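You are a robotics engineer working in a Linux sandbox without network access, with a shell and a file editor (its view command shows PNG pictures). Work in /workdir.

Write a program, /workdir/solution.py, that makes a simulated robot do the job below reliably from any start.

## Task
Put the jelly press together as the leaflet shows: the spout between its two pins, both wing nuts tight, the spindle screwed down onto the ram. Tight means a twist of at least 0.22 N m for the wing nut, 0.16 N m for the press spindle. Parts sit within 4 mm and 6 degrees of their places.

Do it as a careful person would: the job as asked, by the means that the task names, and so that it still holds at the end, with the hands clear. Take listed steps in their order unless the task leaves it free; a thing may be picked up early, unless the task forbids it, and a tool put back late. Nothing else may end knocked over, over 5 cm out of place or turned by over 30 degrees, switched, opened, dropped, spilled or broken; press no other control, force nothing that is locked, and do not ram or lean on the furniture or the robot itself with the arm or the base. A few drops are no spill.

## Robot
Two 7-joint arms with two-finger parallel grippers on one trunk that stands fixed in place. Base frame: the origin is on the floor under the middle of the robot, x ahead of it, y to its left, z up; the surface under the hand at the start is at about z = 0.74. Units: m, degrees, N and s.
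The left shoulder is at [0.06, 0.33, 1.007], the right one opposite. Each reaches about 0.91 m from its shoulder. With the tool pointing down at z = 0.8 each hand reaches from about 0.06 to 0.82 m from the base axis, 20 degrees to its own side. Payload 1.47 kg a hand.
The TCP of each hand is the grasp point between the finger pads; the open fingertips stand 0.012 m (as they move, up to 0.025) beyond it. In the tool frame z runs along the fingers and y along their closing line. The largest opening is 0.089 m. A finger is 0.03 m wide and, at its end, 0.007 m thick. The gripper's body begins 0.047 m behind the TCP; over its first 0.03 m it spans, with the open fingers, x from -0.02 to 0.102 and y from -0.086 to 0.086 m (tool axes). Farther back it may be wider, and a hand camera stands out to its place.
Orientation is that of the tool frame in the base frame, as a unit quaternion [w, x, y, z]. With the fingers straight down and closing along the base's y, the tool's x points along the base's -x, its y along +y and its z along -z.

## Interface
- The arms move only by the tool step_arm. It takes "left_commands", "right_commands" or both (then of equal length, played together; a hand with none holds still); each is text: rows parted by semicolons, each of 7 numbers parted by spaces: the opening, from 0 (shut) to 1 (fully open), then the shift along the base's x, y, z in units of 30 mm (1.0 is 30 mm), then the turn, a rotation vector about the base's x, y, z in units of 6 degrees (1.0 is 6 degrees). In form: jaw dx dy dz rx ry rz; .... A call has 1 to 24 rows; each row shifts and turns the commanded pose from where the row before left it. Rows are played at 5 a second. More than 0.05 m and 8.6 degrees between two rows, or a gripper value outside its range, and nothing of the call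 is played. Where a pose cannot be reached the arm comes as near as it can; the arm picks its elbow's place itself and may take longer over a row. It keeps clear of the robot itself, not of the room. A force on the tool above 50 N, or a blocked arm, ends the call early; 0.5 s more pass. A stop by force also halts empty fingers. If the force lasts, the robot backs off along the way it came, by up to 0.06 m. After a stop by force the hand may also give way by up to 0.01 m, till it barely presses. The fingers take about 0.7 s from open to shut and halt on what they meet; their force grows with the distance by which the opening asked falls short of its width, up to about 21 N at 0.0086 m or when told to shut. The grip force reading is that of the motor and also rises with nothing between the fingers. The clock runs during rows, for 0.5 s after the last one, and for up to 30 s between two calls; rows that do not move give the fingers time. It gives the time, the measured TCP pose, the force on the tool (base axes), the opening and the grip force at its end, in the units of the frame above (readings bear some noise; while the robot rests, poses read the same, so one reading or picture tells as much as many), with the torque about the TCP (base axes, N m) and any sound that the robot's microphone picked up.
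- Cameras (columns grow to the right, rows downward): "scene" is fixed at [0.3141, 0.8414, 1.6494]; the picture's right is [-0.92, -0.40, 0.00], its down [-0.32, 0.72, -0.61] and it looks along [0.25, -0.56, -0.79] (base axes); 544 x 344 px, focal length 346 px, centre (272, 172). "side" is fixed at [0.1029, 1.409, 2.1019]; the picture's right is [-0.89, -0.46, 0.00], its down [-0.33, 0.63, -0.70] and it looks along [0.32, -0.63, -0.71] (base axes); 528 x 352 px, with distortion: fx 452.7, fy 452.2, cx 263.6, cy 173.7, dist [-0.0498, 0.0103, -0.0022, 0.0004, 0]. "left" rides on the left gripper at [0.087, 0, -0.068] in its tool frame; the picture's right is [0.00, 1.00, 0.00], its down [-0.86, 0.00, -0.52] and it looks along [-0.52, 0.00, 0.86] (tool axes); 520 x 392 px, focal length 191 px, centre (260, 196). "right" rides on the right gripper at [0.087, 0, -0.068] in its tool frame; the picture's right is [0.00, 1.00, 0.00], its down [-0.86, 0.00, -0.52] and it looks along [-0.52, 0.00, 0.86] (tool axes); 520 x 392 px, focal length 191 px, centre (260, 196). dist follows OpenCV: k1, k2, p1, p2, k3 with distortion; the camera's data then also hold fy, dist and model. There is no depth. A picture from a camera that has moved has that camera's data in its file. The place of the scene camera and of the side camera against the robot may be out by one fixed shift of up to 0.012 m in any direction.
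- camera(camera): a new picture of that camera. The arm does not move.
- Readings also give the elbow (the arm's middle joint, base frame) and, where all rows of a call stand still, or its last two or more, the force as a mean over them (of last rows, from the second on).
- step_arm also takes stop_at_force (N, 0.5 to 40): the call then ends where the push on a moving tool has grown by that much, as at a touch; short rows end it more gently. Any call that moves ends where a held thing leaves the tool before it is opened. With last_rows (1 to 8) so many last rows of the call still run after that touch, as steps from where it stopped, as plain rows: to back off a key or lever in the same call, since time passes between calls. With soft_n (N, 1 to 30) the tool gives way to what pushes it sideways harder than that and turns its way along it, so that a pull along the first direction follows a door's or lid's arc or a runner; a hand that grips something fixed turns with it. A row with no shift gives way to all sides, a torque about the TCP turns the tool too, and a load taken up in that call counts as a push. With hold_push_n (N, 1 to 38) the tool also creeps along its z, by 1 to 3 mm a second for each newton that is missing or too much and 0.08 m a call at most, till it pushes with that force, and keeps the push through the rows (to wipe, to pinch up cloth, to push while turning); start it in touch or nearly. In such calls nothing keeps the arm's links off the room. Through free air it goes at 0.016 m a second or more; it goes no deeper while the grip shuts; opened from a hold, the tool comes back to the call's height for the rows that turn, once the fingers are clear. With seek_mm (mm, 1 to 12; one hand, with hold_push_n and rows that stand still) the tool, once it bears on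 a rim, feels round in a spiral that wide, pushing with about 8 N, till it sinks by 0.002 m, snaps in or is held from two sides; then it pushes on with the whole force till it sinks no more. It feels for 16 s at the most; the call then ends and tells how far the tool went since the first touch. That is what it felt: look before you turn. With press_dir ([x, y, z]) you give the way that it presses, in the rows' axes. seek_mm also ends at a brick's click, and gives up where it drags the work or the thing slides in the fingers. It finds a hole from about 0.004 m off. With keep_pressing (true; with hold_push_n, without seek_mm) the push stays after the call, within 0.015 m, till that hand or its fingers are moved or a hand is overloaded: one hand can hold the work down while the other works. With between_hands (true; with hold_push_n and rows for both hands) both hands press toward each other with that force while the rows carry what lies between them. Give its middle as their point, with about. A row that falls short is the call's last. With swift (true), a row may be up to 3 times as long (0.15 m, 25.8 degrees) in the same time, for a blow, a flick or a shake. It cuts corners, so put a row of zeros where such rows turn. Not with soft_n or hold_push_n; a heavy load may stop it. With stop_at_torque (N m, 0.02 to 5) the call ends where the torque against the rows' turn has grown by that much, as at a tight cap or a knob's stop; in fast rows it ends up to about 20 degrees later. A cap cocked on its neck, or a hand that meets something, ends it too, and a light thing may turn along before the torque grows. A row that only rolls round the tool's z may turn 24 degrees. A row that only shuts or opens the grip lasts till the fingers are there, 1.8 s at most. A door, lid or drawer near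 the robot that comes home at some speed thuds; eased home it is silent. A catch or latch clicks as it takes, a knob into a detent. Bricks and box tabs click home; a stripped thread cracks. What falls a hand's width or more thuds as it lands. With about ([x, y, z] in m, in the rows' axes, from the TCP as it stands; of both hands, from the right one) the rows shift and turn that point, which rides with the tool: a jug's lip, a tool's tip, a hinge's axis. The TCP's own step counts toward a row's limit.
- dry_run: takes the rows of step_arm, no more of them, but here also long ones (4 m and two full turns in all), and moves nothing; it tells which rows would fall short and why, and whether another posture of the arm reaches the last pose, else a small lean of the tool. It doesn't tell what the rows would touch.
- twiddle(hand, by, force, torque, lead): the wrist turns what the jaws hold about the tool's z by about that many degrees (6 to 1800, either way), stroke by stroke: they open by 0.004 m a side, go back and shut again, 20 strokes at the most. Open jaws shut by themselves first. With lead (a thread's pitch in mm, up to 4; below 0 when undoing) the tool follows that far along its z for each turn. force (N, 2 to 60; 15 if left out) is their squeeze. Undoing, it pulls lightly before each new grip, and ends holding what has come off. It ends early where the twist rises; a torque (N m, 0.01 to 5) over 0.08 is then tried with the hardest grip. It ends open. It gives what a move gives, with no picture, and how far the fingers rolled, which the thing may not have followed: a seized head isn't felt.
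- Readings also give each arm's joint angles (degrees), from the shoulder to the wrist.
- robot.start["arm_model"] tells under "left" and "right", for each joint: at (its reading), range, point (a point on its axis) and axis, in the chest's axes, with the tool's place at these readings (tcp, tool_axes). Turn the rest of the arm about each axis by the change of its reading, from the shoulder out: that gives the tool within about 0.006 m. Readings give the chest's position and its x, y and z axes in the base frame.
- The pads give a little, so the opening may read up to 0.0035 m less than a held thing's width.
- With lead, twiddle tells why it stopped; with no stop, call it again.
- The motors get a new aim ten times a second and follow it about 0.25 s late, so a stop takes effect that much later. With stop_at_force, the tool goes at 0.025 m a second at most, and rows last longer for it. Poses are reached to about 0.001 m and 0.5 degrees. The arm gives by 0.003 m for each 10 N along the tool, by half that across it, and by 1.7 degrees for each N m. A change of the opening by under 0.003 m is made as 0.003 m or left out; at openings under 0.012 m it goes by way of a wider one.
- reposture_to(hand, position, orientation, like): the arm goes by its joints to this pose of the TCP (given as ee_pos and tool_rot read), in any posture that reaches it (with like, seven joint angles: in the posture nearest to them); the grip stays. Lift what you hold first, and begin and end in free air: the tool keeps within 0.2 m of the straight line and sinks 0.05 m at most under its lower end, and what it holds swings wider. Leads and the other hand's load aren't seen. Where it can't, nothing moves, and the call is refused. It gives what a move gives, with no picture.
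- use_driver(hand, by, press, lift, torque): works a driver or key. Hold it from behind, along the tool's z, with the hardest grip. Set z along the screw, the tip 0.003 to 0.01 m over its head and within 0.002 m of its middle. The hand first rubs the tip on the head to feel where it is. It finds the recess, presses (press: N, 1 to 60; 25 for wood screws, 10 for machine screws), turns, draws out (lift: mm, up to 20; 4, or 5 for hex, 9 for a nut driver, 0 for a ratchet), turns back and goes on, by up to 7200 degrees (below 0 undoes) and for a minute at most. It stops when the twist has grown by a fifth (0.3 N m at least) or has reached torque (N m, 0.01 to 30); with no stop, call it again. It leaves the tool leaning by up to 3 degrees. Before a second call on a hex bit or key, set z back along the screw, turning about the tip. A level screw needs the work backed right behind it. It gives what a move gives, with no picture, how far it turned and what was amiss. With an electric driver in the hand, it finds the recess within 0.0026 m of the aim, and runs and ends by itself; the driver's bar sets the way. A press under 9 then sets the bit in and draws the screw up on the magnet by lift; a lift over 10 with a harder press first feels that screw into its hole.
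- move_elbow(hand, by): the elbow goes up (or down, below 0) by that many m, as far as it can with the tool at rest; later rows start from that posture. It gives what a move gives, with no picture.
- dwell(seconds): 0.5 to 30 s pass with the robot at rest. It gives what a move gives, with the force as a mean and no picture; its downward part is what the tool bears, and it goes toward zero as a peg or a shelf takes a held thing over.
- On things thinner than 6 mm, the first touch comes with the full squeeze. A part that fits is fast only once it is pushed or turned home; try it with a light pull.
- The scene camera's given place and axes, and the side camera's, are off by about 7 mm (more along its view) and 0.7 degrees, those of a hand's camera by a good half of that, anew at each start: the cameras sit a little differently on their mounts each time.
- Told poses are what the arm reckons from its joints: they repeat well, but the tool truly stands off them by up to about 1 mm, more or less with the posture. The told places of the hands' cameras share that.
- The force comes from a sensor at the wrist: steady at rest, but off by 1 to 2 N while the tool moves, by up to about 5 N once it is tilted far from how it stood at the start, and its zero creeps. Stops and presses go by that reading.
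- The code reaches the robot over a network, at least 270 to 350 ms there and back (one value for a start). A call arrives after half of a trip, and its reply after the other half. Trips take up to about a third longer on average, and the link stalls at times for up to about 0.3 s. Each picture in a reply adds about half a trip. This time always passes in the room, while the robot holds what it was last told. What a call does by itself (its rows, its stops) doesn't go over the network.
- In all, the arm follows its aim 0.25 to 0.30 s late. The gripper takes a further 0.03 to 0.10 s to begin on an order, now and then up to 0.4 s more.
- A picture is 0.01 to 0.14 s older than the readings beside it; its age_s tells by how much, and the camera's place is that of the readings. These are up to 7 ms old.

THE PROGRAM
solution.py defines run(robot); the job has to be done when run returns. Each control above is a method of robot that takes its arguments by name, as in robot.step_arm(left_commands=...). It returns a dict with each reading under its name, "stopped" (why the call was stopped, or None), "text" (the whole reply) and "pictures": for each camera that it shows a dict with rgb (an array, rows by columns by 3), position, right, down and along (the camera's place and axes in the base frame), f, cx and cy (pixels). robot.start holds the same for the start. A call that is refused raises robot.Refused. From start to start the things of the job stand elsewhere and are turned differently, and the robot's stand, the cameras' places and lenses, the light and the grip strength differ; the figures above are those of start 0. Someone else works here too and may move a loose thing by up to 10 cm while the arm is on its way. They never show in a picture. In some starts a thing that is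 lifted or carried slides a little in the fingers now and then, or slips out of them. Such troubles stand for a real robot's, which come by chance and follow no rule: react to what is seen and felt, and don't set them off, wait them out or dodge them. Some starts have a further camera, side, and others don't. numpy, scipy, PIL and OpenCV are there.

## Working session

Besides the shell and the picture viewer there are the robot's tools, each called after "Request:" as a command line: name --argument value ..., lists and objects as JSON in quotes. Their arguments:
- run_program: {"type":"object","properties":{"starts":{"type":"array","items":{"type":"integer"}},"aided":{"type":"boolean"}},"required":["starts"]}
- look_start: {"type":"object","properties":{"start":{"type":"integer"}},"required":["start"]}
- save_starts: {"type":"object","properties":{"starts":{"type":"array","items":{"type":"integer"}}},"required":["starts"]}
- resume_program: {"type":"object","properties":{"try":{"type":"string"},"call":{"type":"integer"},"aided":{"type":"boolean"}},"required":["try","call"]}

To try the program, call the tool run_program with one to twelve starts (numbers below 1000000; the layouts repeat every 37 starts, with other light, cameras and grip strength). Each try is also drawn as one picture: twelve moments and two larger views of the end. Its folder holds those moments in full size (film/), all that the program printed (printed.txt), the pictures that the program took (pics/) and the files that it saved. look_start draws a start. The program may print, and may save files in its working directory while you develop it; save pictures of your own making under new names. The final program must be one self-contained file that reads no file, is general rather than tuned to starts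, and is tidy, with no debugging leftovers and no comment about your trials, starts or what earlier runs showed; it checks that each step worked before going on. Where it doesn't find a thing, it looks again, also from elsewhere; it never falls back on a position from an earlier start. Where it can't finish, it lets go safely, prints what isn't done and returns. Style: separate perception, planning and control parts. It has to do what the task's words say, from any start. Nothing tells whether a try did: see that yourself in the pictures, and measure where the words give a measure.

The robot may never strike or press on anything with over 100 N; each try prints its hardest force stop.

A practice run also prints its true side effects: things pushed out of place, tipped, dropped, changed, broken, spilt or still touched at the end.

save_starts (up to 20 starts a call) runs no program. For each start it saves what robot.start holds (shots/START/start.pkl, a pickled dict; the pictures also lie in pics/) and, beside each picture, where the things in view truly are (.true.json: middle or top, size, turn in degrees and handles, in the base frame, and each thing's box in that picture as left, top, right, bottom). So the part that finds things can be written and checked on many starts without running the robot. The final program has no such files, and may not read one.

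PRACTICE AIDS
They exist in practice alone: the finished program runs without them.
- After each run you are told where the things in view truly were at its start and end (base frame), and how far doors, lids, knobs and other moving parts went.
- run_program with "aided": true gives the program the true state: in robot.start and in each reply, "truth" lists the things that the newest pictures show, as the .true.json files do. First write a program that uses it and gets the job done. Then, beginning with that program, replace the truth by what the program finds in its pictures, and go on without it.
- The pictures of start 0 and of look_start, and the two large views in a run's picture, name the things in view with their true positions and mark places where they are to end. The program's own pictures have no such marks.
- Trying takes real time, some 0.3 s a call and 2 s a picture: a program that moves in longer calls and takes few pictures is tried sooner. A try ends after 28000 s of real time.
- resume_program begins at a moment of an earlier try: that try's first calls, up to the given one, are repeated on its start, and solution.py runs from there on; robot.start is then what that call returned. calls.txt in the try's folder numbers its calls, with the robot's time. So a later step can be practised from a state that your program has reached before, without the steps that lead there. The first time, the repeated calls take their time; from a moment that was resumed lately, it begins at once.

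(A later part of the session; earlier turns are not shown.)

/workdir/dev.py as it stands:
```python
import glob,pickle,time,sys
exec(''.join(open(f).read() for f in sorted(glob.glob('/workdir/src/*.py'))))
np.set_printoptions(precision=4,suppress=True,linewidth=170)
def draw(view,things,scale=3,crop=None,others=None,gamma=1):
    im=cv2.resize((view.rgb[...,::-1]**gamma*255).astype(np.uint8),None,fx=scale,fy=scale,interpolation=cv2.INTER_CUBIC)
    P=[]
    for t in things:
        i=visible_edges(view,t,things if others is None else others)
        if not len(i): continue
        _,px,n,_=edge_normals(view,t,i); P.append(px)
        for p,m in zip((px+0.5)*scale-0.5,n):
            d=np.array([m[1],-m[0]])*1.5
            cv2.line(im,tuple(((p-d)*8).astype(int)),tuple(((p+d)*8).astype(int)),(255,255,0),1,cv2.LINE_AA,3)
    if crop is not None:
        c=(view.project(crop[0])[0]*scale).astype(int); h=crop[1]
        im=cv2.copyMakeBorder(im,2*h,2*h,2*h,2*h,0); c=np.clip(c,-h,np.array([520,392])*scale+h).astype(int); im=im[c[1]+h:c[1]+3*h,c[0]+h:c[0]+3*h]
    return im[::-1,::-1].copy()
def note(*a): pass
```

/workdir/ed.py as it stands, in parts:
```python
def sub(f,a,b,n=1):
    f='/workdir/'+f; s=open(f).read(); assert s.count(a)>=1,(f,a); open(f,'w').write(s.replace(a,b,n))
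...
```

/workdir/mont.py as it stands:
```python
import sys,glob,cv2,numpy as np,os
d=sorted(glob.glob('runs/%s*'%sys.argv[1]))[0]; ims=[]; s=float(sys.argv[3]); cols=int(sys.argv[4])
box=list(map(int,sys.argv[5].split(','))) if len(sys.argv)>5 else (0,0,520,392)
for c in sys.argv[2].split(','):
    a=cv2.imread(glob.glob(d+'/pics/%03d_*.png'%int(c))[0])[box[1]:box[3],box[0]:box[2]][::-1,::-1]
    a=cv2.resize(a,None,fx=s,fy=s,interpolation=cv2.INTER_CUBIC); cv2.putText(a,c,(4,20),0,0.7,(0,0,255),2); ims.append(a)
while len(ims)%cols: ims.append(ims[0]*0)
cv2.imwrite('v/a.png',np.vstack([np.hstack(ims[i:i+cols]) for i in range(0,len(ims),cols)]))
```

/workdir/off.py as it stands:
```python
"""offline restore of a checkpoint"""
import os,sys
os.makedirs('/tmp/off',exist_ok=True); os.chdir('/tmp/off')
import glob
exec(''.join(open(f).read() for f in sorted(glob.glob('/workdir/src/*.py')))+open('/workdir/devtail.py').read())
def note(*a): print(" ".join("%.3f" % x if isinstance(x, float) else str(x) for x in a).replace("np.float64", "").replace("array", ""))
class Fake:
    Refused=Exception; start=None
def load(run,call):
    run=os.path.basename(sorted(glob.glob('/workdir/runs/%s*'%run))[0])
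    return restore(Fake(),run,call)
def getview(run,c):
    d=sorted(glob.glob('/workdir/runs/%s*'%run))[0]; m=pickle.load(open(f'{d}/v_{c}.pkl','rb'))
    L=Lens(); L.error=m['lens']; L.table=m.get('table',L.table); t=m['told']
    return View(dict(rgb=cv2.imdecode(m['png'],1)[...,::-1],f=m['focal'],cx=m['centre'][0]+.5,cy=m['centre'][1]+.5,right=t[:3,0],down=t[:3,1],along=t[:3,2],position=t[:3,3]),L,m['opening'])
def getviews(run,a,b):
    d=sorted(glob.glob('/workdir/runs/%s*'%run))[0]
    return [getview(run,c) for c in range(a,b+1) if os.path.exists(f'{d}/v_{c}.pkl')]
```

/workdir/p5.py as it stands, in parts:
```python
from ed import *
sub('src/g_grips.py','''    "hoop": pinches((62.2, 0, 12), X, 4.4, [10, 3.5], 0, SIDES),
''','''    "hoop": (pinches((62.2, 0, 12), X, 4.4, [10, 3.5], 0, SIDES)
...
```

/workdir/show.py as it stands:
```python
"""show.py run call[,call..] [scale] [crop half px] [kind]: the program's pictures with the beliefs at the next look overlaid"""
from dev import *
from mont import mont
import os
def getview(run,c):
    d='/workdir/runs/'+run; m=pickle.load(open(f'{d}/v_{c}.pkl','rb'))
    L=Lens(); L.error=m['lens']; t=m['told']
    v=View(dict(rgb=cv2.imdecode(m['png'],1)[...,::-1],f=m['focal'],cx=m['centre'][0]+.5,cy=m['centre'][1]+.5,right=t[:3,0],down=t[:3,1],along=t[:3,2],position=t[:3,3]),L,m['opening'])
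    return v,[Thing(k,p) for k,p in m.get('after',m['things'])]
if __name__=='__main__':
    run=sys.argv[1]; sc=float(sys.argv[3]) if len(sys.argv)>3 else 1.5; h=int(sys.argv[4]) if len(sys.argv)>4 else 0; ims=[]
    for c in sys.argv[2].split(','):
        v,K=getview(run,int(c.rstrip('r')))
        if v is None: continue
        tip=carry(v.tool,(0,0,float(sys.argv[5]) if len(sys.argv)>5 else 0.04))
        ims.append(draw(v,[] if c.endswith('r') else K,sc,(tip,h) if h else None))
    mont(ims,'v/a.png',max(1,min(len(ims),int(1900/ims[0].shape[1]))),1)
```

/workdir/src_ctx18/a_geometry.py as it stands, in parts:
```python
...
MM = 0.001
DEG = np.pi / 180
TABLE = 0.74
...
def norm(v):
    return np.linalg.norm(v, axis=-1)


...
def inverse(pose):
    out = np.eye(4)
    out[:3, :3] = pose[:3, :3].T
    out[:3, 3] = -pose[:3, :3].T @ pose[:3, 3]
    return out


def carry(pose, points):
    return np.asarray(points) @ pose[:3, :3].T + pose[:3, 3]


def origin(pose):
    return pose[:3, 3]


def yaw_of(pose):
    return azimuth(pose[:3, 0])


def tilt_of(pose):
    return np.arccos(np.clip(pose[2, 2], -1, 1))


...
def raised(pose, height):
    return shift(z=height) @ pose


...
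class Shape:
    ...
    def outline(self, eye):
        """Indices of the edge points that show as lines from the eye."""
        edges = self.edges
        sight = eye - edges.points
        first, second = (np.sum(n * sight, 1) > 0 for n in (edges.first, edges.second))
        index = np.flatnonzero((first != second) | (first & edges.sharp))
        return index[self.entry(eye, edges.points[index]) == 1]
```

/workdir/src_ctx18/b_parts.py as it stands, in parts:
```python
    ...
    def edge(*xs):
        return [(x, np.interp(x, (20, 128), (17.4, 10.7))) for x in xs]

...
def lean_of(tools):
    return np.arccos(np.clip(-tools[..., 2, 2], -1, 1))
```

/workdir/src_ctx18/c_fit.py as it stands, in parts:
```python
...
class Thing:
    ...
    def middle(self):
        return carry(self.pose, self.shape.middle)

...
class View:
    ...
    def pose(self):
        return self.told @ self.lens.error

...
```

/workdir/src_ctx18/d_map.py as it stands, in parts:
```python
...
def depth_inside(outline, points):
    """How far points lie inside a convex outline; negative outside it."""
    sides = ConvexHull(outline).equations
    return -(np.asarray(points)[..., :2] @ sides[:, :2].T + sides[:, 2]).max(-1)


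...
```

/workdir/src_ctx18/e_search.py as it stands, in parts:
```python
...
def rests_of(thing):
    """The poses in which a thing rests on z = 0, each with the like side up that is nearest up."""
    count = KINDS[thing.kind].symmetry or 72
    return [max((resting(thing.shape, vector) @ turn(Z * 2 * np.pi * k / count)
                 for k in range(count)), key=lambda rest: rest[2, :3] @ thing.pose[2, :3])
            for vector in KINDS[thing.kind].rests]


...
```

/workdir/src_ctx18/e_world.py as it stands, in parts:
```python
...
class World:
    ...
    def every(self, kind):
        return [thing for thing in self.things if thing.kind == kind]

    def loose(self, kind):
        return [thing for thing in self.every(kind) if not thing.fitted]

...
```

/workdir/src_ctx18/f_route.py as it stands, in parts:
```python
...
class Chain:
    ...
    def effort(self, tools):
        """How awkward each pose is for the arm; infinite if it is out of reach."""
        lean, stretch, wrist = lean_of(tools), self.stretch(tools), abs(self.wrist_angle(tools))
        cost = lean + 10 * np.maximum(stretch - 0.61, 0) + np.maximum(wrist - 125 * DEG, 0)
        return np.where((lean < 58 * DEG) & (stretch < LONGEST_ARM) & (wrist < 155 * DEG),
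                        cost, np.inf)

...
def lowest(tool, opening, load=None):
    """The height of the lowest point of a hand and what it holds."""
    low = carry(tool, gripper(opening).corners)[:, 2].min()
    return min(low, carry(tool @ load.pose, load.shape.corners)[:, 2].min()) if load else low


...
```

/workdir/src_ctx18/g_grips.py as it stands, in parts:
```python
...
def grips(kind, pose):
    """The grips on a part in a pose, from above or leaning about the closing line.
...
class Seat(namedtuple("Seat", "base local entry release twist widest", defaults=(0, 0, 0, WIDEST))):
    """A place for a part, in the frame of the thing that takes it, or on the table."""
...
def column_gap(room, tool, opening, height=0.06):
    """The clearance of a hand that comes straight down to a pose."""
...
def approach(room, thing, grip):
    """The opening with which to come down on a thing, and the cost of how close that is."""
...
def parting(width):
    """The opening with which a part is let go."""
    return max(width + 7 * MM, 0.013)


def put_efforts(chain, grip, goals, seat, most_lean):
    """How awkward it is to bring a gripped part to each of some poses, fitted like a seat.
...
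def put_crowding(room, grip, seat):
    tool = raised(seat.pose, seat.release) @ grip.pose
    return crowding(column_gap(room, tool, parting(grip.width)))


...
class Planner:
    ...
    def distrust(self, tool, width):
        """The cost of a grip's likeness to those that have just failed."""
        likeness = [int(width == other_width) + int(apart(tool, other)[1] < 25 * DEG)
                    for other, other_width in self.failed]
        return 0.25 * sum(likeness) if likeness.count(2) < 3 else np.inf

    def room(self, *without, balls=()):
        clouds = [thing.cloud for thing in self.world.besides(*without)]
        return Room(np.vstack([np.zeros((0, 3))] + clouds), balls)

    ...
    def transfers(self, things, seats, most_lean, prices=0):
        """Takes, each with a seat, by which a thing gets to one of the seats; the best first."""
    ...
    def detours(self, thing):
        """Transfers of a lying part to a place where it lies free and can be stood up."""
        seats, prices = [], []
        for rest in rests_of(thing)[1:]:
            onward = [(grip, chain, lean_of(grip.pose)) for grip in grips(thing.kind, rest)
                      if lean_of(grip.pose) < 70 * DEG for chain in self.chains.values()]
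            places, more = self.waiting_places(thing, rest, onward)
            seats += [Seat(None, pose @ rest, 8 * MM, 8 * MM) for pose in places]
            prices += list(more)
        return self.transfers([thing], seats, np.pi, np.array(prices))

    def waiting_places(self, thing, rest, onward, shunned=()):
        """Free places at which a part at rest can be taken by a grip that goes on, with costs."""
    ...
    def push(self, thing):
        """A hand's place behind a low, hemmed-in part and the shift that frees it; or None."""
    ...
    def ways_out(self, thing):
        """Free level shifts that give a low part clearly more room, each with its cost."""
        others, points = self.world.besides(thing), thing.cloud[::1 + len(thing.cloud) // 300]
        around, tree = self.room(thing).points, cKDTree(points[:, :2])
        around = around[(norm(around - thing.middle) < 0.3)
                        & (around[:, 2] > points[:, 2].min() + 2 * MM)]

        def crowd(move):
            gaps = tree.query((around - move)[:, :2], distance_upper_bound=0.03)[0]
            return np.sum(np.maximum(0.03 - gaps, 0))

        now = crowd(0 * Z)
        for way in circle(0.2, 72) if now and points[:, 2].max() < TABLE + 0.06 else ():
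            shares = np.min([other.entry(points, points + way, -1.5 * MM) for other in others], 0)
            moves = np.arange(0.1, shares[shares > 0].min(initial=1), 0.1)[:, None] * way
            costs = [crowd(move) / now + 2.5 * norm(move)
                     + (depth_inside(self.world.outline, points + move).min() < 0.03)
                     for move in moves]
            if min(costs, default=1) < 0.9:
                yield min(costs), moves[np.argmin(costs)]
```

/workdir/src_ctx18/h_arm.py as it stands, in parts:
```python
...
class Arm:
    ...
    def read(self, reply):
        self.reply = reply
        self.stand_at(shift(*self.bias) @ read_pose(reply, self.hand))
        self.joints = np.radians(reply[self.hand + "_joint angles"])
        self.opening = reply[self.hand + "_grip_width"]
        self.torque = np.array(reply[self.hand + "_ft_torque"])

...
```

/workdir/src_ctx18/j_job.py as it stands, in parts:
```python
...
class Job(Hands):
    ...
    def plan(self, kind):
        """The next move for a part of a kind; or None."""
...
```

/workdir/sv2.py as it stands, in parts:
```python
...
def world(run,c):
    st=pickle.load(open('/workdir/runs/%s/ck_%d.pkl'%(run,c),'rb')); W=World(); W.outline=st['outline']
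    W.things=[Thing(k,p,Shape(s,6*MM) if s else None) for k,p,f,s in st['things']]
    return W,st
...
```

```bash
cd /workdir && export OMP_NUM_THREADS=1 && cat > t71.py <<'E'
exec(open('/workdir/off.py').read())
job=load('079_start608',1079)
W=job.world
for t in W.things: print(t.kind,t.fitted,t.middle.round(3),round(tilt_of(t.pose)/DEG), (t.shape.high-t.shape.low).round(3) if t.kind=='clutter' else '')
print(W.outline.round(2))
nut=W.loose('nut')[0]; P=job.planner; room=P.room(nut)
print(len(P.failed))
for g in grips('nut',nut.pose):
    tool=nut.pose@g.closing
    print(round(g.width*1e3),round(lean_of(tool)/DEG),[round(float(c.effort(tool)),2) for c in job.chains.values()],P.distrust(tool,g.width),approach(room,nut,g), end=' | ')
E
python t71.py | cut -c1-2500; python show.py 079_start608 1088,1090,1092,1094 1
```

```text
stand True [0.664 0.15  0.845] 0 
yoke True [0.665 0.15  0.911] 0 
ring True [0.663 0.152 0.785] 0 
rack False [ 0.534 -0.1    0.751] 0 
board False [ 0.585 -0.247  0.758] 0 
hoop True [0.664 0.149 0.865] 1 
pan True [0.649 0.151 0.782] 0 
stave True [0.717 0.17  0.828] 0 
stave True [0.718 0.131 0.828] 0 
stave True [0.622 0.115 0.828] 0 
stave True [0.609 0.151 0.828] 0 
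stave True [0.622 0.187 0.828] 0 
stave True [0.656 0.205 0.828] 0 
stave True [0.693 0.199 0.828] 0 
stave True [0.655 0.096 0.828] 0 
stave True [0.692 0.102 0.828] 0 
spindle False [ 0.678 -0.231  0.788] 0 
clutter False [0.985 0.26  0.89 ] 0 [0.282 0.432 0.3  ]
clutter False [ 1.05  -0.335  0.87 ] 0 [0.132 0.182 0.26 ]
clutter False [ 1.095 -0.385  0.8  ] 0 [0.042 0.082 0.12 ]
washer True [0.665 0.037 0.918] 0 
ram True [0.664 0.15  0.842] 0 
washer True [0.664 0.262 0.918] 0 
nut True [0.664 0.037 0.931] 0 
nut False [0.601 0.419 0.751] 178 
[[ 0.41 -0.49]
 [ 1.13 -0.49]
 [ 1.13  0.8 ]
 [ 0.41  0.8 ]]
0
3 2 [0.03, inf] 0.0 (0, inf) | 3 2 [0.03, inf] 0.0 (0, inf) | 3 10 [0.18, inf] 0.0 (0, inf) | 3 10 [0.18, inf] 0.0 (0, inf) | 3 10 [0.18, inf] 0.0 (0, inf) | 3 10 [0.18, inf] 0.0 (0, inf) | 3 2 [0.03, inf] 0.0 (0, inf) | 3 2 [0.03, inf] 0.0 (0, inf) | 3 10 [0.18, inf] 0.0 (0, inf) | 3 10 [0.18, inf] 0.0 (0, inf) | 3 10 [0.18, inf] 0.0 (0, inf) | 3 10 [0.18, inf] 0.0 (0, inf) | 3 20 [0.35, inf] 0.0 (0, inf) | 3 20 [0.35, inf] 0.0 (0, inf) | 3 20 [0.35, inf] 0.0 (0, inf) | 3 20 [0.35, inf] 0.0 (0, inf) | 3 27 [0.47, inf] 0.0 (0, inf) | 3 27 [0.47, inf] 0.0 (0, inf) | 3 27 [0.47, inf] 0.0 (0, inf) | 3 27 [0.47, inf] 0.0 (0, inf) | 3 35 [0.61, inf] 0.0 (0, inf) | 3 35 [0.61, inf] 0.0 (0, inf) | 3 35 [0.61, inf] 0.0 (0, inf) | 3 35 [0.61, inf] 0.0 (0, inf) | 3 2 [0.03, inf] 0.0 (0, inf) | 3 2 [0.03, inf] 0.0 (0, inf) | 3 10 [0.18, inf] 0.0 (0, inf) | 3 10 [0.18, inf] 0.0 (0, inf) | 3 10 [0.18, inf] 0.0 (0, inf) | 3 10 [0.18, inf] 0.0 (0, inf) | 3 20 [0.35, inf] 0.0 (0, inf) | 3 20 [0.35, inf] 0.0 (0, inf) | 3 20 [0.35, inf] 0.0 (0, inf) | 3 20 [0.35, inf] 0.0 (0, inf) | 3 27 [0.47, inf] 0.0 (0, inf) | 3 27 [0.47, inf] 0.0 (0, inf) | 3 27 [0.47, inf] 0.0 (0, inf) | 3 27 [0.47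, inf] 0.0 (0, inf) | 3 35 [0.61, inf] 0.0 (0, inf) | 3 35 [0.61, inf] 0.0 (0, inf) | 3 35 [0.61, inf] 0.0 (0, inf) | 3 35 [0.61, inf] 0.0 (0, inf) | 45 0 [inf, inf] 0.0 (0.06659999999999999, np.float64(0.0)) | 45 0 [0.0, inf] 0.0 (0.06659999999999999, np.float64(0.0)) | 45 10 [inf, inf] 0.0 (0.06659999999999999, np.float64(0.0)) | 45 10 [0.17, inf] 0.0 (0.06659999999999999, np.float64(0.0)) | 45 10 [inf, inf] 0.0 (0.06659999999999999, np.float64(0.0)) | 45 10 [0.17, inf] 0.0 (0.06659999999999999, np.float64(0.0)) | 45 20 [inf, inf] 0.0 (0.06659999999999999, np.float64(0.0)) | 45 20 [0.35, inf] 0.0 (0.06659999999999999, np.float64(0.0)) | 45 20 [inf, inf] 0.0 (0.06659999999999999, np.float64(0.0)) | 45 20 [0.35, inf] 0.0 (0.06659999999999999, np.float64(0.0)) | 45 27 [inf, inf] 0.0 (0.06659999999999999, np.float64(0.0)) | 45 27 [0.47, inf] 0.0 (0.06659999999999999, np.float64(0.0)) | 45 27 [inf, inf] 0.0 (0.06659999999999999, np.float64(0.0)) | 45 27 [0.47, inf] 0.0 (0.06659999999999999, np.float64(0.0)) | 45 35 [inf, inf] 0.0 (0.06659999999999999, np.float64(0.0)) | 45 35 [0.69, inf] 0.0 (0.06659999999999999, np.float64(0.0)) | 45 35 [inf, inf] 0.0 (0.06659999999999999, np.float64(0.0)) | 45 35 [0.61, inf] 0.0 (0.06659999999999999, np.float64(0.0)) | 45 45 [inf, inf] 0.0 (0.0665999999999999Traceback (most recent call last):
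  File "/workdir/show.py", line 3, in <module>
    from mont import mont
  File "/workdir/mont.py", line 2, in <module>
    d=sorted(glob.glob('runs/%s*'%sys.argv[1]))[0]; ims=[]; s=float(sys.argv[3]); cols=int(sys.argv[4])
                                                                                           ~~~~~~~~^^^
IndexError: list index out of range
```

```bash
cd /workdir && mv mont.py picmont.py; cat show.py; ls __pycache__ | grep mont; grep -l "mont" *.py; grep -n -A22 "^def rests_of" src/*.py; grep -n -A6 "^def lying\|^def resting\|^def set_down" src/*.py
```

```text
"""show.py run call[,call..] [scale] [crop half px] [kind]: the program's pictures with the beliefs at the next look overlaid"""
from dev import *
from mont import mont
import os
def getview(run,c):
    d='/workdir/runs/'+run; m=pickle.load(open(f'{d}/v_{c}.pkl','rb'))
    L=Lens(); L.error=m['lens']; t=m['told']
    v=View(dict(rgb=cv2.imdecode(m['png'],1)[...,::-1],f=m['focal'],cx=m['centre'][0]+.5,cy=m['centre'][1]+.5,right=t[:3,0],down=t[:3,1],along=t[:3,2],position=t[:3,3]),L,m['opening'])
    return v,[Thing(k,p) for k,p in m.get('after',m['things'])]
if __name__=='__main__':
    run=sys.argv[1]; sc=float(sys.argv[3]) if len(sys.argv)>3 else 1.5; h=int(sys.argv[4]) if len(sys.argv)>4 else 0; ims=[]
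    for c in sys.argv[2].split(','):
        v,K=getview(run,int(c.rstrip('r')))
        if v is None: continue
        tip=carry(v.tool,(0,0,float(sys.argv[5]) if len(sys.argv)>5 else 0.04))
        ims.append(draw(v,[] if c.endswith('r') else K,sc,(tip,h) if h else None))
    mont(ims,'v/a.png',max(1,min(len(ims),int(1900/ims[0].shape[1]))),1)
d1.py
d2.py
d3.py
d4.py
d5.py
d6.py
d7.py
d8.py
data.py
dims.py
pf.py
q3.py
q5.py
show.py
sv2.py
t1.py
t12.py
t2.py
t20.py
t21.py
t22.py
t24.py
t26.py
t28.py
t4.py
t6.py
t8.py
t9.py
src/e_search.py:41:def rests_of(thing):
src/e_search.py-42-    """The poses in which a thing rests on z = 0, each with the like side up that is nearest up."""
src/e_search.py-43-    count = KINDS[thing.kind].symmetry or 72
src/e_search.py-44-    return [max((resting(thing.shape, vector) @ turn(Z * 2 * np.pi * k / count)
src/e_search.py-45-                 for k in range(count)), key=lambda rest: rest[2, :3] @ thing.pose[2, :3])
src/e_search.py-46-            for vector in KINDS[thing.kind].rests]
src/e_search.py-47-
src/e_search.py-48-
src/e_search.py-49-def best_views(views, point, count):
src/e_search.py-50-    showing = [view for view in views if view.shows(point + 0.02 * np.array([X, Y, -X, -Y])).any()]
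src/e_search.py-51-    return sorted(showing, key=lambda view: norm(view.eye - point))[:count]
src/e_search.py-52-
src/e_search.py-53-
src/e_search.py-54-def evidence(views, images, masks, cells, levels, cell):
src/e_search.py-55-    """For a stack of level grids, the mean over the views of what they show at each cell."""
src/e_search.py-56-    sums = np.zeros((levels, *cells.shape[:2], 2), np.float32)
src/e_search.py-57-    for view, image, mask in zip(views, images, masks):
src/e_search.py-58-        pair = np.dstack([image, np.ones_like(image)]) * (mask == 0)[..., None]
src/e_search.py-59-        weight = (view.project(cells)[1] > 0.05) * (0.4 / norm(cells - view.eye)) ** 2
src/e_search.py-60-        weight = np.repeat(weight[..., None], 2, -1).astype(np.float32)
src/e_search.py-61-        lens = np.array([[view.focal, 0, view.centre[0]], [0, view.focal, view.centre[1]],
src/e_search.py-62-                         [0, 0, 1]]) @ view.pose[:3, :3].T
src/e_search.py-63-        for level in range(levels):
src/e_search.py:34:def resting(shape, vector):
src/e_search.py-35-    """The pose in which a turned body rests on z = 0 with its middle over the origin."""
src/e_search.py-36-    pose = turn(vector)
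src/e_search.py-37-    x, y, _ = carry(pose, shape.middle)
src/e_search.py-38-    return shift(-x, -y, -carry(pose, shape.corners)[:, 2].min()) @ pose if norm(vector) else pose
src/e_search.py-39-
src/e_search.py-40-
--
src/e_search.py:227:def lying(thing):
src/e_search.py-228-    return tilt_of(thing.pose) > 5 * DEG
src/e_search.py-229-
src/e_search.py-230-
src/e_search.py-231-def freedom(thing):
src/e_search.py-232-    """How a loose thing may be moved in a fit to pictures from several sides."""
src/e_search.py-233-    if lying(thing):
--
src/e_search.py:261:def set_down(thing):
src/e_search.py-262-    """The pose on the table into which a thing falls that is let go close to one of its rests."""
src/e_search.py-263-    rest = max(rests_of(thing), key=lambda rest: rest[2, :3] @ thing.pose[2, :3])
src/e_search.py-264-    return place(*thing.middle[:2], TABLE, yaw_of(thing.pose @ inverse(rest))) @ rest
src/e_search.py-265-
src/e_search.py-266-
src/e_search.py-267-def overlap(first, second):
```

```bash
cd /workdir && export OMP_NUM_THREADS=1 && cat > mont.py <<'E'
import cv2,numpy as np
def mont(ims,path,cols,scale=1):
    h=max(i.shape[0] for i in ims); w=max(i.shape[1] for i in ims)
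    ims=[cv2.copyMakeBorder(i,0,h-i.shape[0],0,w-i.shape[1],0) for i in ims]
    while len(ims)%cols: ims.append(ims[0]*0)
    a=np.vstack([np.hstack(ims[i:i+cols]) for i in range(0,len(ims),cols)])
    cv2.imwrite(path,cv2.resize(a,None,fx=scale,fy=scale))
E
grep -n -A16 "^def draw" dev.py; grep -n '"nut": Kind' -A3 src/*.py; grep -n -B12 "^KINDS" src/e_search.py; ls runs/079_start608/v_10[89]*; cat > t72.py <<'E'
exec(open('/workdir/off.py').read())
job=load('079_start608',1079)
W=job.world
nut=W.loose('nut')[0]; P=job.planner; room=P.room(nut)
print(rests_of(nut)[1].round(2))
ok=[(round(g.width*1e3),round(lean_of(nut.pose@g.closing)/DEG),round(lean_of(rests_of(nut)[1]@g.pose)/DEG),approach(room,nut,g)[1]) for g in grips('nut',nut.pose) if approach(room,nut,g)[1]<9]
print(sorted(set(ok)))
for t,s in itertools.islice(P.detours(nut),5): print(t.hand,t.grip.width,lean_of(nut.pose@t.grip.closing)/DEG,lean_of(s.pose@t.grip.pose)/DEG)
print(P.push(nut))
E
python t72.py
```

```text
4:def draw(view,things,scale=3,crop=None,others=None,gamma=1):
5-    im=cv2.resize((view.rgb[...,::-1]**gamma*255).astype(np.uint8),None,fx=scale,fy=scale,interpolation=cv2.INTER_CUBIC)
6-    P=[]
7-    for t in things:
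8-        i=visible_edges(view,t,things if others is None else others)
9-        if not len(i): continue
10-        _,px,n,_=edge_normals(view,t,i); P.append(px)
11-        for p,m in zip((px+0.5)*scale-0.5,n):
12-            d=np.array([m[1],-m[0]])*1.5
13-            cv2.line(im,tuple(((p-d)*8).astype(int)),tuple(((p+d)*8).astype(int)),(255,255,0),1,cv2.LINE_AA,3)
14-    if crop is not None:
15-        c=(view.project(crop[0])[0]*scale).astype(int); h=crop[1]
16-        im=cv2.copyMakeBorder(im,2*h,2*h,2*h,2*h,0); c=np.clip(c,-h,np.array([520,392])*scale+h).astype(int); im=im[c[1]+h:c[1]+3*h,c[0]+h:c[0]+3*h]
17-    return im[::-1,::-1].copy()
18-def note(*a): pass
src/e_search.py:23:    "nut": Kind(2, ("speck",), 2, (UPRIGHT, X * 98 * DEG), 0.36),
src/e_search.py-24-}
src/e_search.py-25-SPINDLE_SEAT = shift(95 * MM, 0, 11 * MM)     # in the frame of the board
src/e_search.py-26-
1-
2-
3-# =============================================================================================
4-# Perception: searching for parts
5-# =============================================================================================
6-
7-# How many there are of a kind; its paints; how many turns about its z leave it the same (0 if it
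8-# is round); the turns in which it rests on a flat top; the least merit at which it is believed.
9-Kind = namedtuple("Kind", "count paints symmetry rests least")
10-UPRIGHT = np.zeros(3)
11:KINDS = {
runs/079_start608/v_108.pkl
runs/079_start608/v_1087.pkl
runs/079_start608/v_1089.pkl
runs/079_start608/v_1094.pkl
runs/079_start608/v_1096.pkl
runs/079_start608/v_1098.pkl
[[ 1.    0.    0.    0.  ]
 [ 0.   -0.14 -0.99  0.01]
 [ 0.    0.99 -0.14  0.01]
 [ 0.    0.    0.    1.  ]]
[(45, 0, 80, np.float64(0.0)), (45, 10, 70, np.float64(0.0)), (45, 10, 90, np.float64(0.0)), (45, 20, 60, np.float64(0.0)), (45, 20, 100, np.float64(0.0)), (45, 27, 53, np.float64(0.0)), (45, 27, 107, np.float64(0.0)), (45, 35, 45, np.float64(0.0)), (45, 35, 115, np.float64(0.0)), (45, 45, 35, np.float64(0.0)), (45, 45, 125, np.float64(0.0)), (45, 55, 25, np.float64(0.0)), (45, 55, 135, np.float64(0.0))]
None
```

```bash
cd /workdir && export OMP_NUM_THREADS=1 && cat > t72.py <<'E'
exec(open('/workdir/off.py').read())
job=load('079_start608',1079)
W=job.world
nut=W.loose('nut')[0]; P=job.planner; room=P.room(nut)
rest=rests_of(nut)[1]
onward = [(grip, chain, lean_of(grip.pose)) for grip in grips('nut', rest) if lean_of(grip.pose) < 70 * DEG for chain in P.chains.values()]
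print(len(onward)); pl,pr=P.waiting_places(nut,rest,onward); print(len(pl))
seats=[Seat(None,p@rest,8*MM,8*MM) for p in pl]; goals=np.array([s.pose for s in seats])
for g in grips('nut',nut.pose):
    if approach(room,nut,g)[1]<9:
        c=job.chains['left']; e=put_efforts(c,g,goals,seats[0],np.pi); i=np.argmin(e)
        if c.effort(nut.pose@g.closing)<9: print(round(g.width*1e3,1),round(lean_of(nut.pose@g.closing)/DEG),round(lean_of(rest@g.pose)/DEG),e.min().round(2),put_crowding(room,g,seats[i]), (lowest(raised(seats[i].pose,0.008)@g.pose,parting(g.width))-TABLE)/MM)
E
python t72.py; python show.py 079_start608 1087,1089,1094,1096 4 200 0.09
```

```text
28
5477
44.6 0 80 inf inf -26.95425176852295
44.6 10 70 inf inf -16.755094841371942
44.6 10 90 inf inf -35.05104423067418
44.6 20 60 inf inf -9.118166133148975
44.6 20 100 inf inf -62.04619054092198
44.6 27 53 0.93 inf -7.875836702835981
44.6 27 107 inf inf -92.90050623435974
44.6 35 45 0.79 inf -5.950830099459847
44.6 35 115 inf inf -126.31372804651252
44.6 45 125 inf inf -164.2712738220158
44.6 0 80 inf inf -26.6946343753377
44.6 10 70 inf inf -17.736829552939536
44.6 10 90 inf inf -33.55007473273586
44.6 20 60 inf inf -9.685235059841313
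44.6 20 100 inf inf -60.95988682785913
44.6 27 53 0.93 inf -8.192248167931293
44.6 27 107 inf inf -92.06485998289371
44.6 35 45 0.79 inf -6.003811266962478
44.6 35 115 inf inf -125.74151209263917
44.6 45 125 inf inf -164.01165642883032
45.0 0 80 inf inf -25.069644721703142
45.0 10 70 inf inf -7.281294869996402
45.0 10 90 inf inf -40.755365894655334
45.0 20 60 inf inf -1.3411304736432594
45.0 20 100 inf inf -66.05296327977028
45.0 27 53 0.93 inf -1.591739523624236
45.0 27 107 inf inf -95.41349377574338
45.0 35 45 0.79 inf -1.5695067040456534
45.0 35 115 inf inf -126.92269215735763
45.0 45 125 inf inf -162.3491300598747
45.0 55 135 inf inf -192.3773728278766
```

View /workdir/v/a.png

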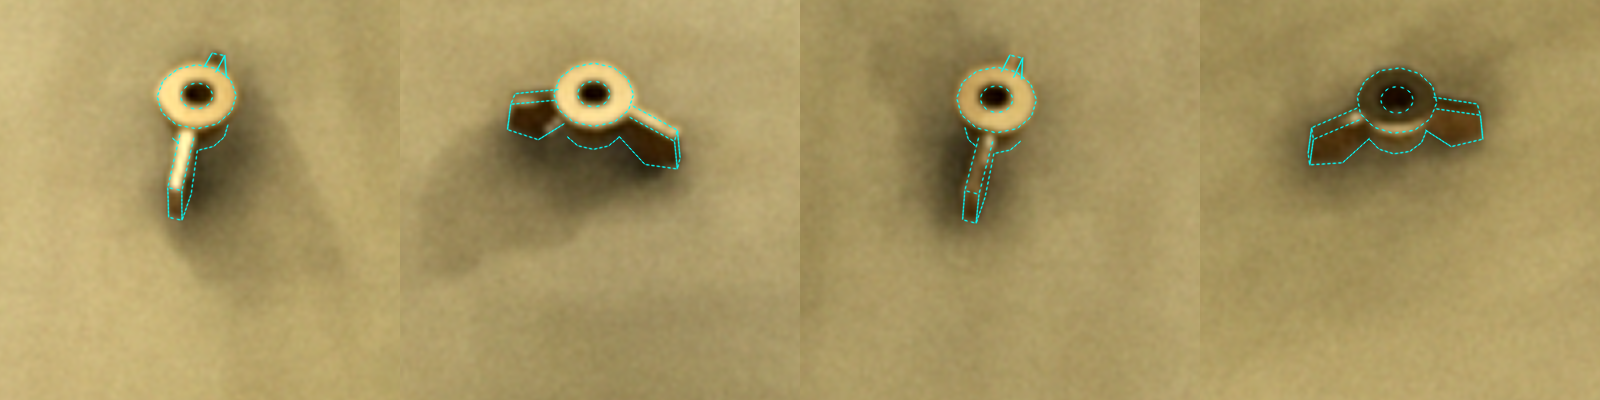

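```bash
cd /workdir && export OMP_NUM_THREADS=1 && python - <<'E'
from ed import *
f='src/g_grips.py'
sub(f,'''        seats, prices = [], []
        for rest in rests_of(thing)[1:]:''','''        poses, prices = [], []
        for rest in rests_of(thing)[1:]:''')
sub(f,'''            seats += [Seat(None, pose @ rest, 8 * MM, 8 * MM) for pose in places]
            prices += list(more)
        return self.transfers([thing], seats, np.pi, np.array(prices))
''','''            poses += list(places @ rest)
            prices += list(more)
        for drop in (8 * MM, 13 * MM):
            seats = [Seat(None, pose, drop, drop) for pose in poses]
            yield from self.transfers([thing], seats, np.pi, np.array(prices))
''')
E
./build.sh; cat > t72.py <<'E'
exec(open('/workdir/off.py').read())
job=load('079_start608',1079)
job.relax=lambda a:None
import time; t0=time.time()
t,s=job.plan('nut'); nut=t.thing
print(t.hand,t.grip.width,lean_of(nut.pose@t.grip.closing)/DEG,lean_of(s.pose@t.grip.pose)/DEG,origin(s.pose),s.release,time.time()-t0)
E
python t72.py; ./lg.sh 079_start616 940 953 200; ./lg.sh 079_start597 682 697 200; ls runs/079_start616/v_9[45]* runs/079_start597/v_6[89]*
```

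```text
left 0.045 27.00000367469586 53.03315580242476 [0.603 0.418 0.749] 0.013000000000000001 4.277228593826294
[940] . l 7x[0. 0. 35. 0. 0. 0.] p [565. 361.8 987.5] F [-0.5, 0.2, -0.4] T [-0.03, -0.07, -0.02] w55.2 g0 
[940] TIGHT nut True -0.193
[940] CHECKPOINT ['nut']
[940] TAKE left nut [0.337 -0.146 0.748] tilt 97 lean 10 width 0.045 opening 0.067
[941] . l 18x[-228.8 -506.8 0. 7.2 9.8 -74.5] p [336. -145.1 987. ] F [-0.3, 0.3, -0.8] T [-0.04, -0.01, -0.01] w67.2 g0 
[942] confirm nut 0.590 [-0.301 0.17 0. ] 0.610 [-0.159 0.148 0. ] [0. -0. -2.406]
[943] . l 3x[-0.2 -0.4 0. 0.2 -0. -0.1] p [335.9 -144.8 987. ] F [0.0, 0.3, -0.7] T [-0.03, 0.01, -0.01] w67.2 g0 
[944] . l 11x[-0.1 -0.7 -195.1 0.1 -0. -0.1] {'stop_at_force': 10} p [335.2 -146.4 792.1] F [-0.9, 0.1, -0.1] T [-0.02, -0.13, -0.03] w67.2 g0 
[945] confirm nut 0.520 [0.168 -0.218 0. ] 0.550 [0.382 -0.445 0. ] [-0. 0. -0.645]
[946] . l 3x[1.1 1.1 -4.5 -0.2 0.2 0.1] p [336.5 -145.4 788. ] F [-0.3, 0.1, -0.4] T [-0.02, -0.03, -0.01] w67.2 g0 
[947] . l 6x[-0.2 0.1 -16.7 -0.2 0.1 0.2] {'stop_at_force': 4} p [336. -145.5 771.5] F [-0.1, 0.1, -0.4] T [-0.01, -0.01, -0.01] w67.2 g0 
[948] . l 3x[0. 0. 0. 0. 0. 0.] p [336. -145.5 771.5] F [-0.3, 0.0, -0.4] T [0.01, -0.04, -0.02] w52.1 g0 
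[949] . l 11x[0. 0. -8.1 0. 0. 0. ] {'stop_at_force': 2} p [335.9 -145.5 771.4] F [-0.3, 0.0, -0.4] T [0.01, -0.03, -0.01] w52.1 g0 stopped in row 2 (left hand): the force on the tool changed by as mu
[950] . l 3x[0. 0. 0. 0. 0. 0.] p [336. -145.5 771.5] F [-0.4, -0.1, -0.4] T [0.0, -0.06, -0.02] w38.1 g0 
[951] . l 3x[0. 0. 0. 0. 0. 0.] p [336. -145.5 771.5] F [-0.3, 0.1, -0.4] T [-0.02, -0.05, -0.02] w67.2 g0 
[952] . l 5x[0. 0. 20.3 0. 0. 0. ] p [336.4 -144.9 791.8] F [-0.5, 0.5, -0.8] T [-0.07, -0.07, -0.02] w67.2 g0 
[952] LOST the nut was not gripped well
[952] CHECKPOINT ['nut']
[953] . l 16x[0. 0. 267.8 0. 0. 0. ] p [336.3 -145.3 1059. ] F [-0.6, 0.1, -0.8] T [0.0, -0.07, -0.02] w67.2 g0 
[682] . l 7x[0. 0. 35. 0. 0. 0.] p [570.7 139.2 988.6] F [-0.5, 0.5, 0.4] T [-0.12, -0.08, 0.0] w55.1 g0 
[682] TIGHT nut True -0.146
[682] CHECKPOINT ['nut']
[682] TAKE right nut [0.348 -0.161 0.747] tilt 101 lean 27 width 0.045 opening 0.067
[683] . l 21x[-271.1 411.1 91.5 0. 0.4 -72.8] p [298.9 550.5 1079.3] F [-0.3, -0.4, 0.2] T [0.03, -0.06, 0.0] w55.1 g0 
[684] . l 2x[0.7 -0.2 0.8 -0.2 0.2 0.1] {'stop_at_force': 10} p [300.2 550.1 1080.2] F [-0.6, 0.0, 0.2] T [-0.03, -0.09, 0.0] w55.1 g0 
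[685] . r 14x[47.9 390.4 0. -28.9 6.5 49.8] p [347.5 -159.5 1079.9] F [0.3, -0.9, 0.0] T [0.12, 0.04, -0.02] w66.6 g0 
[686] confirm nut 0.230 [0.217 0.122 0. ] 0.280 [1.528 1.183 0. ] [0. -0. 3.668]
[687] . r 3x[1.7 1.2 0. -0.2 -0.1 3.6] p [349.3 -159.2 1079.9] F [0.1, -0.7, -0.2] T [0.09, 0.01, 0.0] w66.6 g0 
[688] . r 16x[-0.1 0.9 -284.9 -0. -0.1 0.4] {'stop_at_force': 10} p [348.9 -158.5 794.7] F [0.2, -0.8, 0.1] T [0.12, 0.03, -0.01] w66.6 g0 
[689] confirm nut 0.270 [0.175 0.154 0. ] 0.290 [0.792 -0.911 0. ] [0. 0. 4.319]
[690] . r 3x[0.7 0. -3.9 0.1 0.2 -0.4] p [349.4 -157.9 790.5] F [0.2, -1.0, 0.0] T [0.13, 0.03, 0.0] w66.6 g0 
[691] . r 6x[0.2 -0.6 -16.9 0.2 -0.3 0.2] {'stop_at_force': 4} p [350.1 -158.1 774.4] F [0.2, -0.7, 0.1] T [0.11, 0.03, -0.01] w66.6 g0 
[692] . r 3x[0. 0. 0. 0. 0. 0.] p [350.4 -157.7 774.9] F [1.1, -0.1, 1.7] T [0.13, -0.08, 0.02] w52.4 g1 
[693] . r 10x[0. 0. -7.9 0. 0. 0. ] {'stop_at_force': 2} p [349.9 -157.8 774.8] F [-0.8, -0.9, 1.6] T [0.1, 0.0, 0.0] w52.0 g0 stopped in row 2 (right hand): the force on the tool changed by as much a
[694] . r 3x[0. 0. 0. 0. 0. 0.] p [349.6 -158.1 774.4] F [0.3, -0.8, -0.1] T [0.1, 0.04, -0.01] w37.7 g0 
[695] . r 3x[0. 0. 0. 0. 0. 0.] p [349.7 -158.1 774.5] F [0.3, -0.8, 0.0] T [0.1, 0.05, -0.01] w66.6 g0 
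[696] . r 5x[0. 0. 21.2 0. 0. 0. ] p [349.9 -158.6 795.5] F [0.3, -0.7, 0.0] T [0.1, 0.05, -0.02] w66.6 g0 
[696] LOST the nut was not gripped well
[696] CHECKPOINT ['nut']
[697] . r 16x[0. 0. 264.6 0. 0. 0. ] p [349.7 -158.8 1060.4] F [0.4, -0.7, -0.1] T [0.1, 0.05, -0.02] w66.6 g0 
runs/079_start597/v_68.pkl
runs/079_start597/v_686.pkl
runs/079_start597/v_689.pkl
runs/079_start616/v_942.pkl
runs/079_start616/v_945.pkl
runs/079_start616/v_95.pkl
```

```bash
cd /workdir && export OMP_NUM_THREADS=1 && python show.py 079_start616 945,966 4 300 0.06 && cp v/a.png v/b.png && python show.py 079_start597 689,700 4 300 0.06; python - <<'E'
import cv2,numpy as np
a=cv2.imread('/workdir/v/a.png');b=cv2.imread('/workdir/v/b.png'); print(a.shape,b.shape)
E
ls runs/079_start616/v_9[5-7]* runs/079_start597/v_70*; grep -n -A14 "^def board_solids" src/b_parts.py; cat > t73.py <<'E'
exec(open('/workdir/off.py').read())
for run,c in (('079_start616',940),('079_start597',682)):
    job=load(run,c); job.relax=lambda a:None
    W=job.world; b=W.every('board')[0]; nut=W.loose('nut')[0]
    print(origin(b.pose),yaw_of(b.pose)/DEG, 'nut in board',carry(inverse(b.pose),nut.cloud).min(0)/MM,carry(inverse(b.pose),nut.cloud).max(0)/MM, b.shape.low/MM)
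    t,s=job.plan('nut'); tool=nut.pose@t.grip.closing
    print(t.grip.price,t.opening,(lowest(tool,t.opening)-TABLE)/MM,(lowest(tool,t.grip.width)-TABLE)/MM,column_gap(job.planner.room(nut),tool,t.opening), origin(tool), tool[:3,1])
    print(job.planner.push(nut), W.outline.round(3))
E
python t73.py
```

```text
(600, 1200, 3) (600, 1200, 3)
runs/079_start597/v_700.pkl
runs/079_start597/v_702.pkl
runs/079_start597/v_704.pkl
runs/079_start597/v_707.pkl
runs/079_start616/v_95.pkl
runs/079_start616/v_961.pkl
runs/079_start616/v_963.pkl
runs/079_start616/v_966.pkl
runs/079_start616/v_971.pkl
runs/079_start616/v_978.pkl
91:def board_solids():
92-    block = [box((70, 88.5), (-25, 25), (8, 35)), box((101.5, 120), (-25, 25), (8, 35)),
93-             box((88.5, 101.5), (6.5, 25), (8, 35)), box((88.5, 101.5), (-25, -6.5), (8, 35)),
94-             box((88.5, 101.5), (-6.5, 6.5), (8, 11))]
95-    plank, rail = box((-125, 125), (-35.8, 35.8), (0, 8)), box((-4.7, 59.7), (-3.7, 3.7), (8, 16))
96-    return block + [plank, rail]
97-
98-
99-SHAPES = {
100-    "stand": Shape(stand_solids()),
101-    "pan": Shape(pan_solids()),
102-    "ring": Shape(ring_solids(), 3 * MM),
103-    "stave": Shape(stave_solids(), 2.5 * MM),
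104-    "hoop": Shape(wall(polygon(60, 9), polygon(64.3, 9), 0, 15.8), 3 * MM),
105-    "ram": Shape([lathe((47.5, 0), (47.5, 15.2), sides=32), lathe((15.6, 15.2), (15.6, 95.8))]),
[ 0.495 -0.15   0.74 ] 0.03234508215815075 nut in board [-178.296  -13.258    0.   ] [-133.926   17.145   18.389] [-125.   -35.8    0. ]
0.9572517257722103 0.067 10.079832026296476 6.066056018887989 0.0023553771200904537 [ 0.337 -0.146  0.772] [-0.94  -0.341  0.   ]
(Take(hand='left', thing=<__main__.Thing object at 0x7f7f43fa3b50>, grip=Grip(pose=array([[-0.085, -0.984,  0.157, -0.   ],
       [ 0.113, -0.166, -0.98 ,  0.016],
       [ 0.99 , -0.065,  0.125, -0.023],
       [ 0.   ,  0.   ,  0.   ,  1.   ]]), closing=array([[-0.085, -0.984,  0.157, -0.   ],
       [ 0.113, -0.166, -0.98 ,  0.016],
       [ 0.99 , -0.065,  0.125, -0.023],
       [ 0.   ,  0.   ,  0.   ,  1.   ]]), width=0, price=0), opening=0), array([ 0.027, -0.101,  0.   ])) [[ 0.31 -0.4 ]
 [ 1.02 -0.4 ]
 [ 1.02  0.9 ]
 [ 0.31  0.9 ]]
[ 0.495 -0.149  0.74 ] -0.2778706674771743 nut in board [-171.285  -25.822    0.   ] [-126.561    1.688   18.726] [-125.   -35.8    0. ]
0.9478223689249874 0.067 9.521136446171695 5.889665635454566 0.0018452155553827197 [ 0.347 -0.159  0.774] [0.98  0.198 0.   ]
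None [[ 0.32 -0.39]
 [ 1.03 -0.39]
 [ 1.03  0.89]
 [ 0.32  0.89]]
```

```bash
cd /workdir && export OMP_NUM_THREADS=1 && python - <<'E'
from ed import *
f='src/g_grips.py'
sub(f,'''        now = crowd(0 * Z)
''','''        def brink(move):
            return max(0.03 - depth_inside(self.world.outline, points + move).min(), 0)

        now, most_brink = crowd(0 * Z), brink(0 * Z) + MM
''')
sub(f,'''            costs = [crowd(move) / now + 2.5 * norm(move)
                     + (depth_inside(self.world.outline, points + move).min() < 0.03)
                     for move in moves]
''','''            costs = [crowd(move) / now + 2.5 * norm(move) + 15 * brink(move)
                     + (brink(move) > most_brink) for move in moves]
''')
sub(f,'''"""Free level shifts that give a low part clearly more room, each with its cost."""''','''"""Free shifts, with costs, that give a low part more room and keep it from the edge."""''')
E
cat > t73.py <<'E'
exec(open('/workdir/off.py').read())
for run,cs in (('079_start616',(940,988,1019,1041,1065)),('079_start597',(682,724,755))):
  for c in cs:
    job=load(run,c); job.relax=lambda a:None
    W=job.world; nut=W.loose('nut')[0]
    p=job.planner.push(nut); w=sorted(job.planner.ways_out(nut),key=lambda x:x[0])
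    print(run,c,nut.middle.round(3),p and (p[0].hand,p[1].round(3)),len(w),[(round(a,2),b[:2].round(3)) for a,b in w[:2]])
E
python t73.py;  grep -E "TAKE|LOST|PUSH|hoop|CHECKPOINT" runs/079_start616/log.txt | awk '/TAKE.* hoop/{f=1} /TAKE.* ram/{f=0} f' | cut -c1-170 | head -50
```

```text
079_start616 940 [ 0.337 -0.146  0.748] ('left', array([ 0.027, -0.101,  0.   ])) 4 [(np.float64(0.25), array([ 0.026, -0.097])), (np.float64(0.34), array([ 0.021, -0.118]))]
079_start616 988 [ 0.338 -0.143  0.748] ('left', array([ 0.022, -0.123,  0.   ])) 3 [(np.float64(0.31), array([ 0.021, -0.118])), (np.float64(0.44), array([ 0.007, -0.08 ]))]
079_start616 1019 [ 0.343 -0.141  0.747] ('right', array([ 0.009, -0.105,  0.   ])) 2 [(np.float64(0.36), array([ 0.009, -0.1  ])), (np.float64(0.46), array([-0.  , -0.08]))]
079_start616 1041 [ 0.345 -0.139  0.748] ('left', array([-0.   , -0.105,  0.   ])) 1 [(np.float64(0.45), array([-0. , -0.1]))]
079_start616 1065 [ 0.346 -0.136  0.748] ('left', array([-0.   , -0.105,  0.   ])) 1 [(np.float64(0.44), array([-0. , -0.1]))]
079_start597 682 [ 0.348 -0.161  0.747] ('left', array([-0.   , -0.085,  0.   ])) 2 [(np.float64(0.48), array([ 0.007, -0.08 ])), (np.float64(0.59), array([-0.  , -0.08]))]
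079_start597 724 [ 0.355 -0.162  0.748] ('left', array([-0.   , -0.065,  0.   ])) 1 [(np.float64(0.46), array([-0.  , -0.06]))]
079_start597 755 [ 0.357 -0.16   0.748] ('left', array([-0.   , -0.085,  0.   ])) 1 [(np.float64(0.43), array([-0.  , -0.08]))]
[383 91s] TAKE left hoop [0.66  0.008 0.748] tilt 0 lean 0 width 0.004 opening 0.026
[385 91s] confirm hoop 0.390 [-0.08   0.079  0.   ] 0.400 [-0.101  0.063  0.   ] [0.    0.    0.498]
[388 92s] confirm hoop 0.410 [-0.29   0.176  0.   ] 0.410 [-0.418  0.293  0.   ] [ 0.     0.    -0.127]
[393 92s] inhand hoop 0.730 0.790 [-0.  -0.4  0.7] [ 0.4  0.  -0.3] 
[395 93s] inhand hoop 0.740 0.750 [-0.  -0.   0.3] [0.2 0.1 0. ] 
[398 94s] inhand hoop 0.730 0.740 [-0.  -0.   0.3] [0.3 0.1 0. ] 
[401 95s] inhand hoop 0.750 0.750 [ 0.  -0.   0.2] [ 0.2 -0.  -0. ] 
[407 95s] confirm hoop 0.100 [ 0.016  0.006 -0.   ] 0.130 [ 0.46  -0.082 -0.503] [-0.415  0.152  0.738]
[407 95s] SEATED hoop True [ 0.017 -0.    -0.   ] [-0.005  0.001  0.01 ]
[407 95s] CHECKPOINT ['hoop']
[418 97s]    hoop 0.111 0.250 [0.563 0.249 0.863] [0.567 0.248 0.852] 0.238 15.754
[418 97s] LOST the hoop does not rest on the staves' shoulders
[418 97s] CHECKPOINT ['hoop']
[426 100s]    hoop 0.235 0.358 [0.567 0.248 0.852] [0.567 0.25  0.851] 15.446 16.107
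[426 104s] TAKE left hoop [0.567 0.25  0.851] tilt 16 lean 25 width 0.004 opening 0.026
[428 104s] confirm hoop 0.270 [0.31  0.258 0.   ] 0.270 [0.499 0.426 0.   ] [-0.    -0.    -1.864]
[431 104s] confirm hoop 0.270 [0.167 0.206 0.   ] 0.290 [0.17  0.172 0.   ] [ 0.    -0.    -1.514]
[436 104s] LOST the hoop was not gripped well
[436 105s] CHECKPOINT ['hoop']
[445 107s]    hoop 0.433 0.251 [0.566 0.25  0.851] [0.566 0.25  0.854] 15.921 15.092
[445 111s] TAKE left hoop [0.566 0.25  0.851] tilt 16 lean 0 width 0.004 opening 0.026
[447 111s] confirm hoop 0.480 [-0.054  0.072  0.   ] 0.470 [-0.063  0.075  0.   ] [ 0.    -0.    -0.008]
[450 111s] confirm hoop 0.540 [ 0.133 -0.156  0.   ] 0.540 [ 0.145 -0.167  0.   ] [-0.    -0.    -0.096]
[455 111s] LOST the hoop was not gripped well
[455 111s] CHECKPOINT ['hoop']
[464 113s]    hoop 0.109 0.259 [0.569 0.25  0.865] [0.567 0.25  0.853] 4.666 15.266
[464 117s] TAKE left hoop [0.567 0.25  0.853] tilt 15 lean 25 width 0.004 opening 0.026
[466 118s] confirm hoop 0.220 [0.02  0.186 0.   ] 0.230 [0.081 0.494 0.   ] [ 0.     0.    -0.907]
[469 118s] confirm hoop 0.200 [0.029 0.01  0.   ] 0.290 [-0.298  1.168  0.   ] [-0.     0.     5.568]
[474 118s] LOST the hoop was not gripped well
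[474 118s] CHECKPOINT ['hoop']
[483 120s]    hoop 0.436 0.231 [0.566 0.25  0.851] [0.566 0.249 0.85 ] 15.570 12.219
[483 123s] TAKE left hoop [0.566 0.25  0.851] tilt 16 lean 24 width 0.004 opening 0.026
[485 123s] confirm hoop 0.380 [-0.321 -0.187  0.   ] 0.380 [-0.432 -0.243  0.   ] [ 0.    -0.     0.004]
[488 124s] confirm hoop 0.570 [0.023 0.006 0.   ] 0.570 [0.037 0.008 0.   ] [0.    0.    0.025]
[493 124s] LOST the hoop was not gripped well
[493 124s] CHECKPOINT ['hoop']
[501 126s]    hoop 0.439 0.234 [0.565 0.25  0.85 ] [0.565 0.25  0.853] 15.058 15.851
[501 138s] TAKE left stave [0.618 0.27  0.827] tilt 0 lean 0 width 0.012 opening 0.034
[534 141s]    hoop 0.452 0.238 [0.565 0.249 0.848] [0.566 0.249 0.853] 15.560 19.677
[534 141s] CHECKPOINT ['stave']
[534 144s] TAKE left hoop [0.565 0.249 0.848] tilt 16 lean 0 width 0.004 opening 0.026
[536 144s] confirm hoop 0.260 [ 0.152 -0.29   0.   ] 0.260 [ 0.157 -0.314  0.   ] [ 0.    -0.    -0.078]
[539 144s] confirm hoop 0.260 [-0.292  0.055  0.   ] 0.260 [-0.41   0.074  0.   ] [-0.   -0.   -0.09]
[544 145s] inhand hoop 0.640 0.710 [-0.5  0.   0.4] [-1.  -0.   0.1] 
[546 146s] inhand hoop 0.780 0.800 [-0.1 -0.  -0. ] [ 0.2  0.1 -0.1] 
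[549 146s] inhand hoop 0.790 0.820 [-0. -0. -0.] [ 0.2 -0.  -0. ] 
[552 147s] inhand hoop 0.770 0.780 [-0.  -0.   0.1] [ 0.1  0.  -0. ] 
[563 149s] found hoop [((0.6), ([0.558, 0.526, 0.748]), 0)]
[563 149s] CHECKPOINT ['stave']
```

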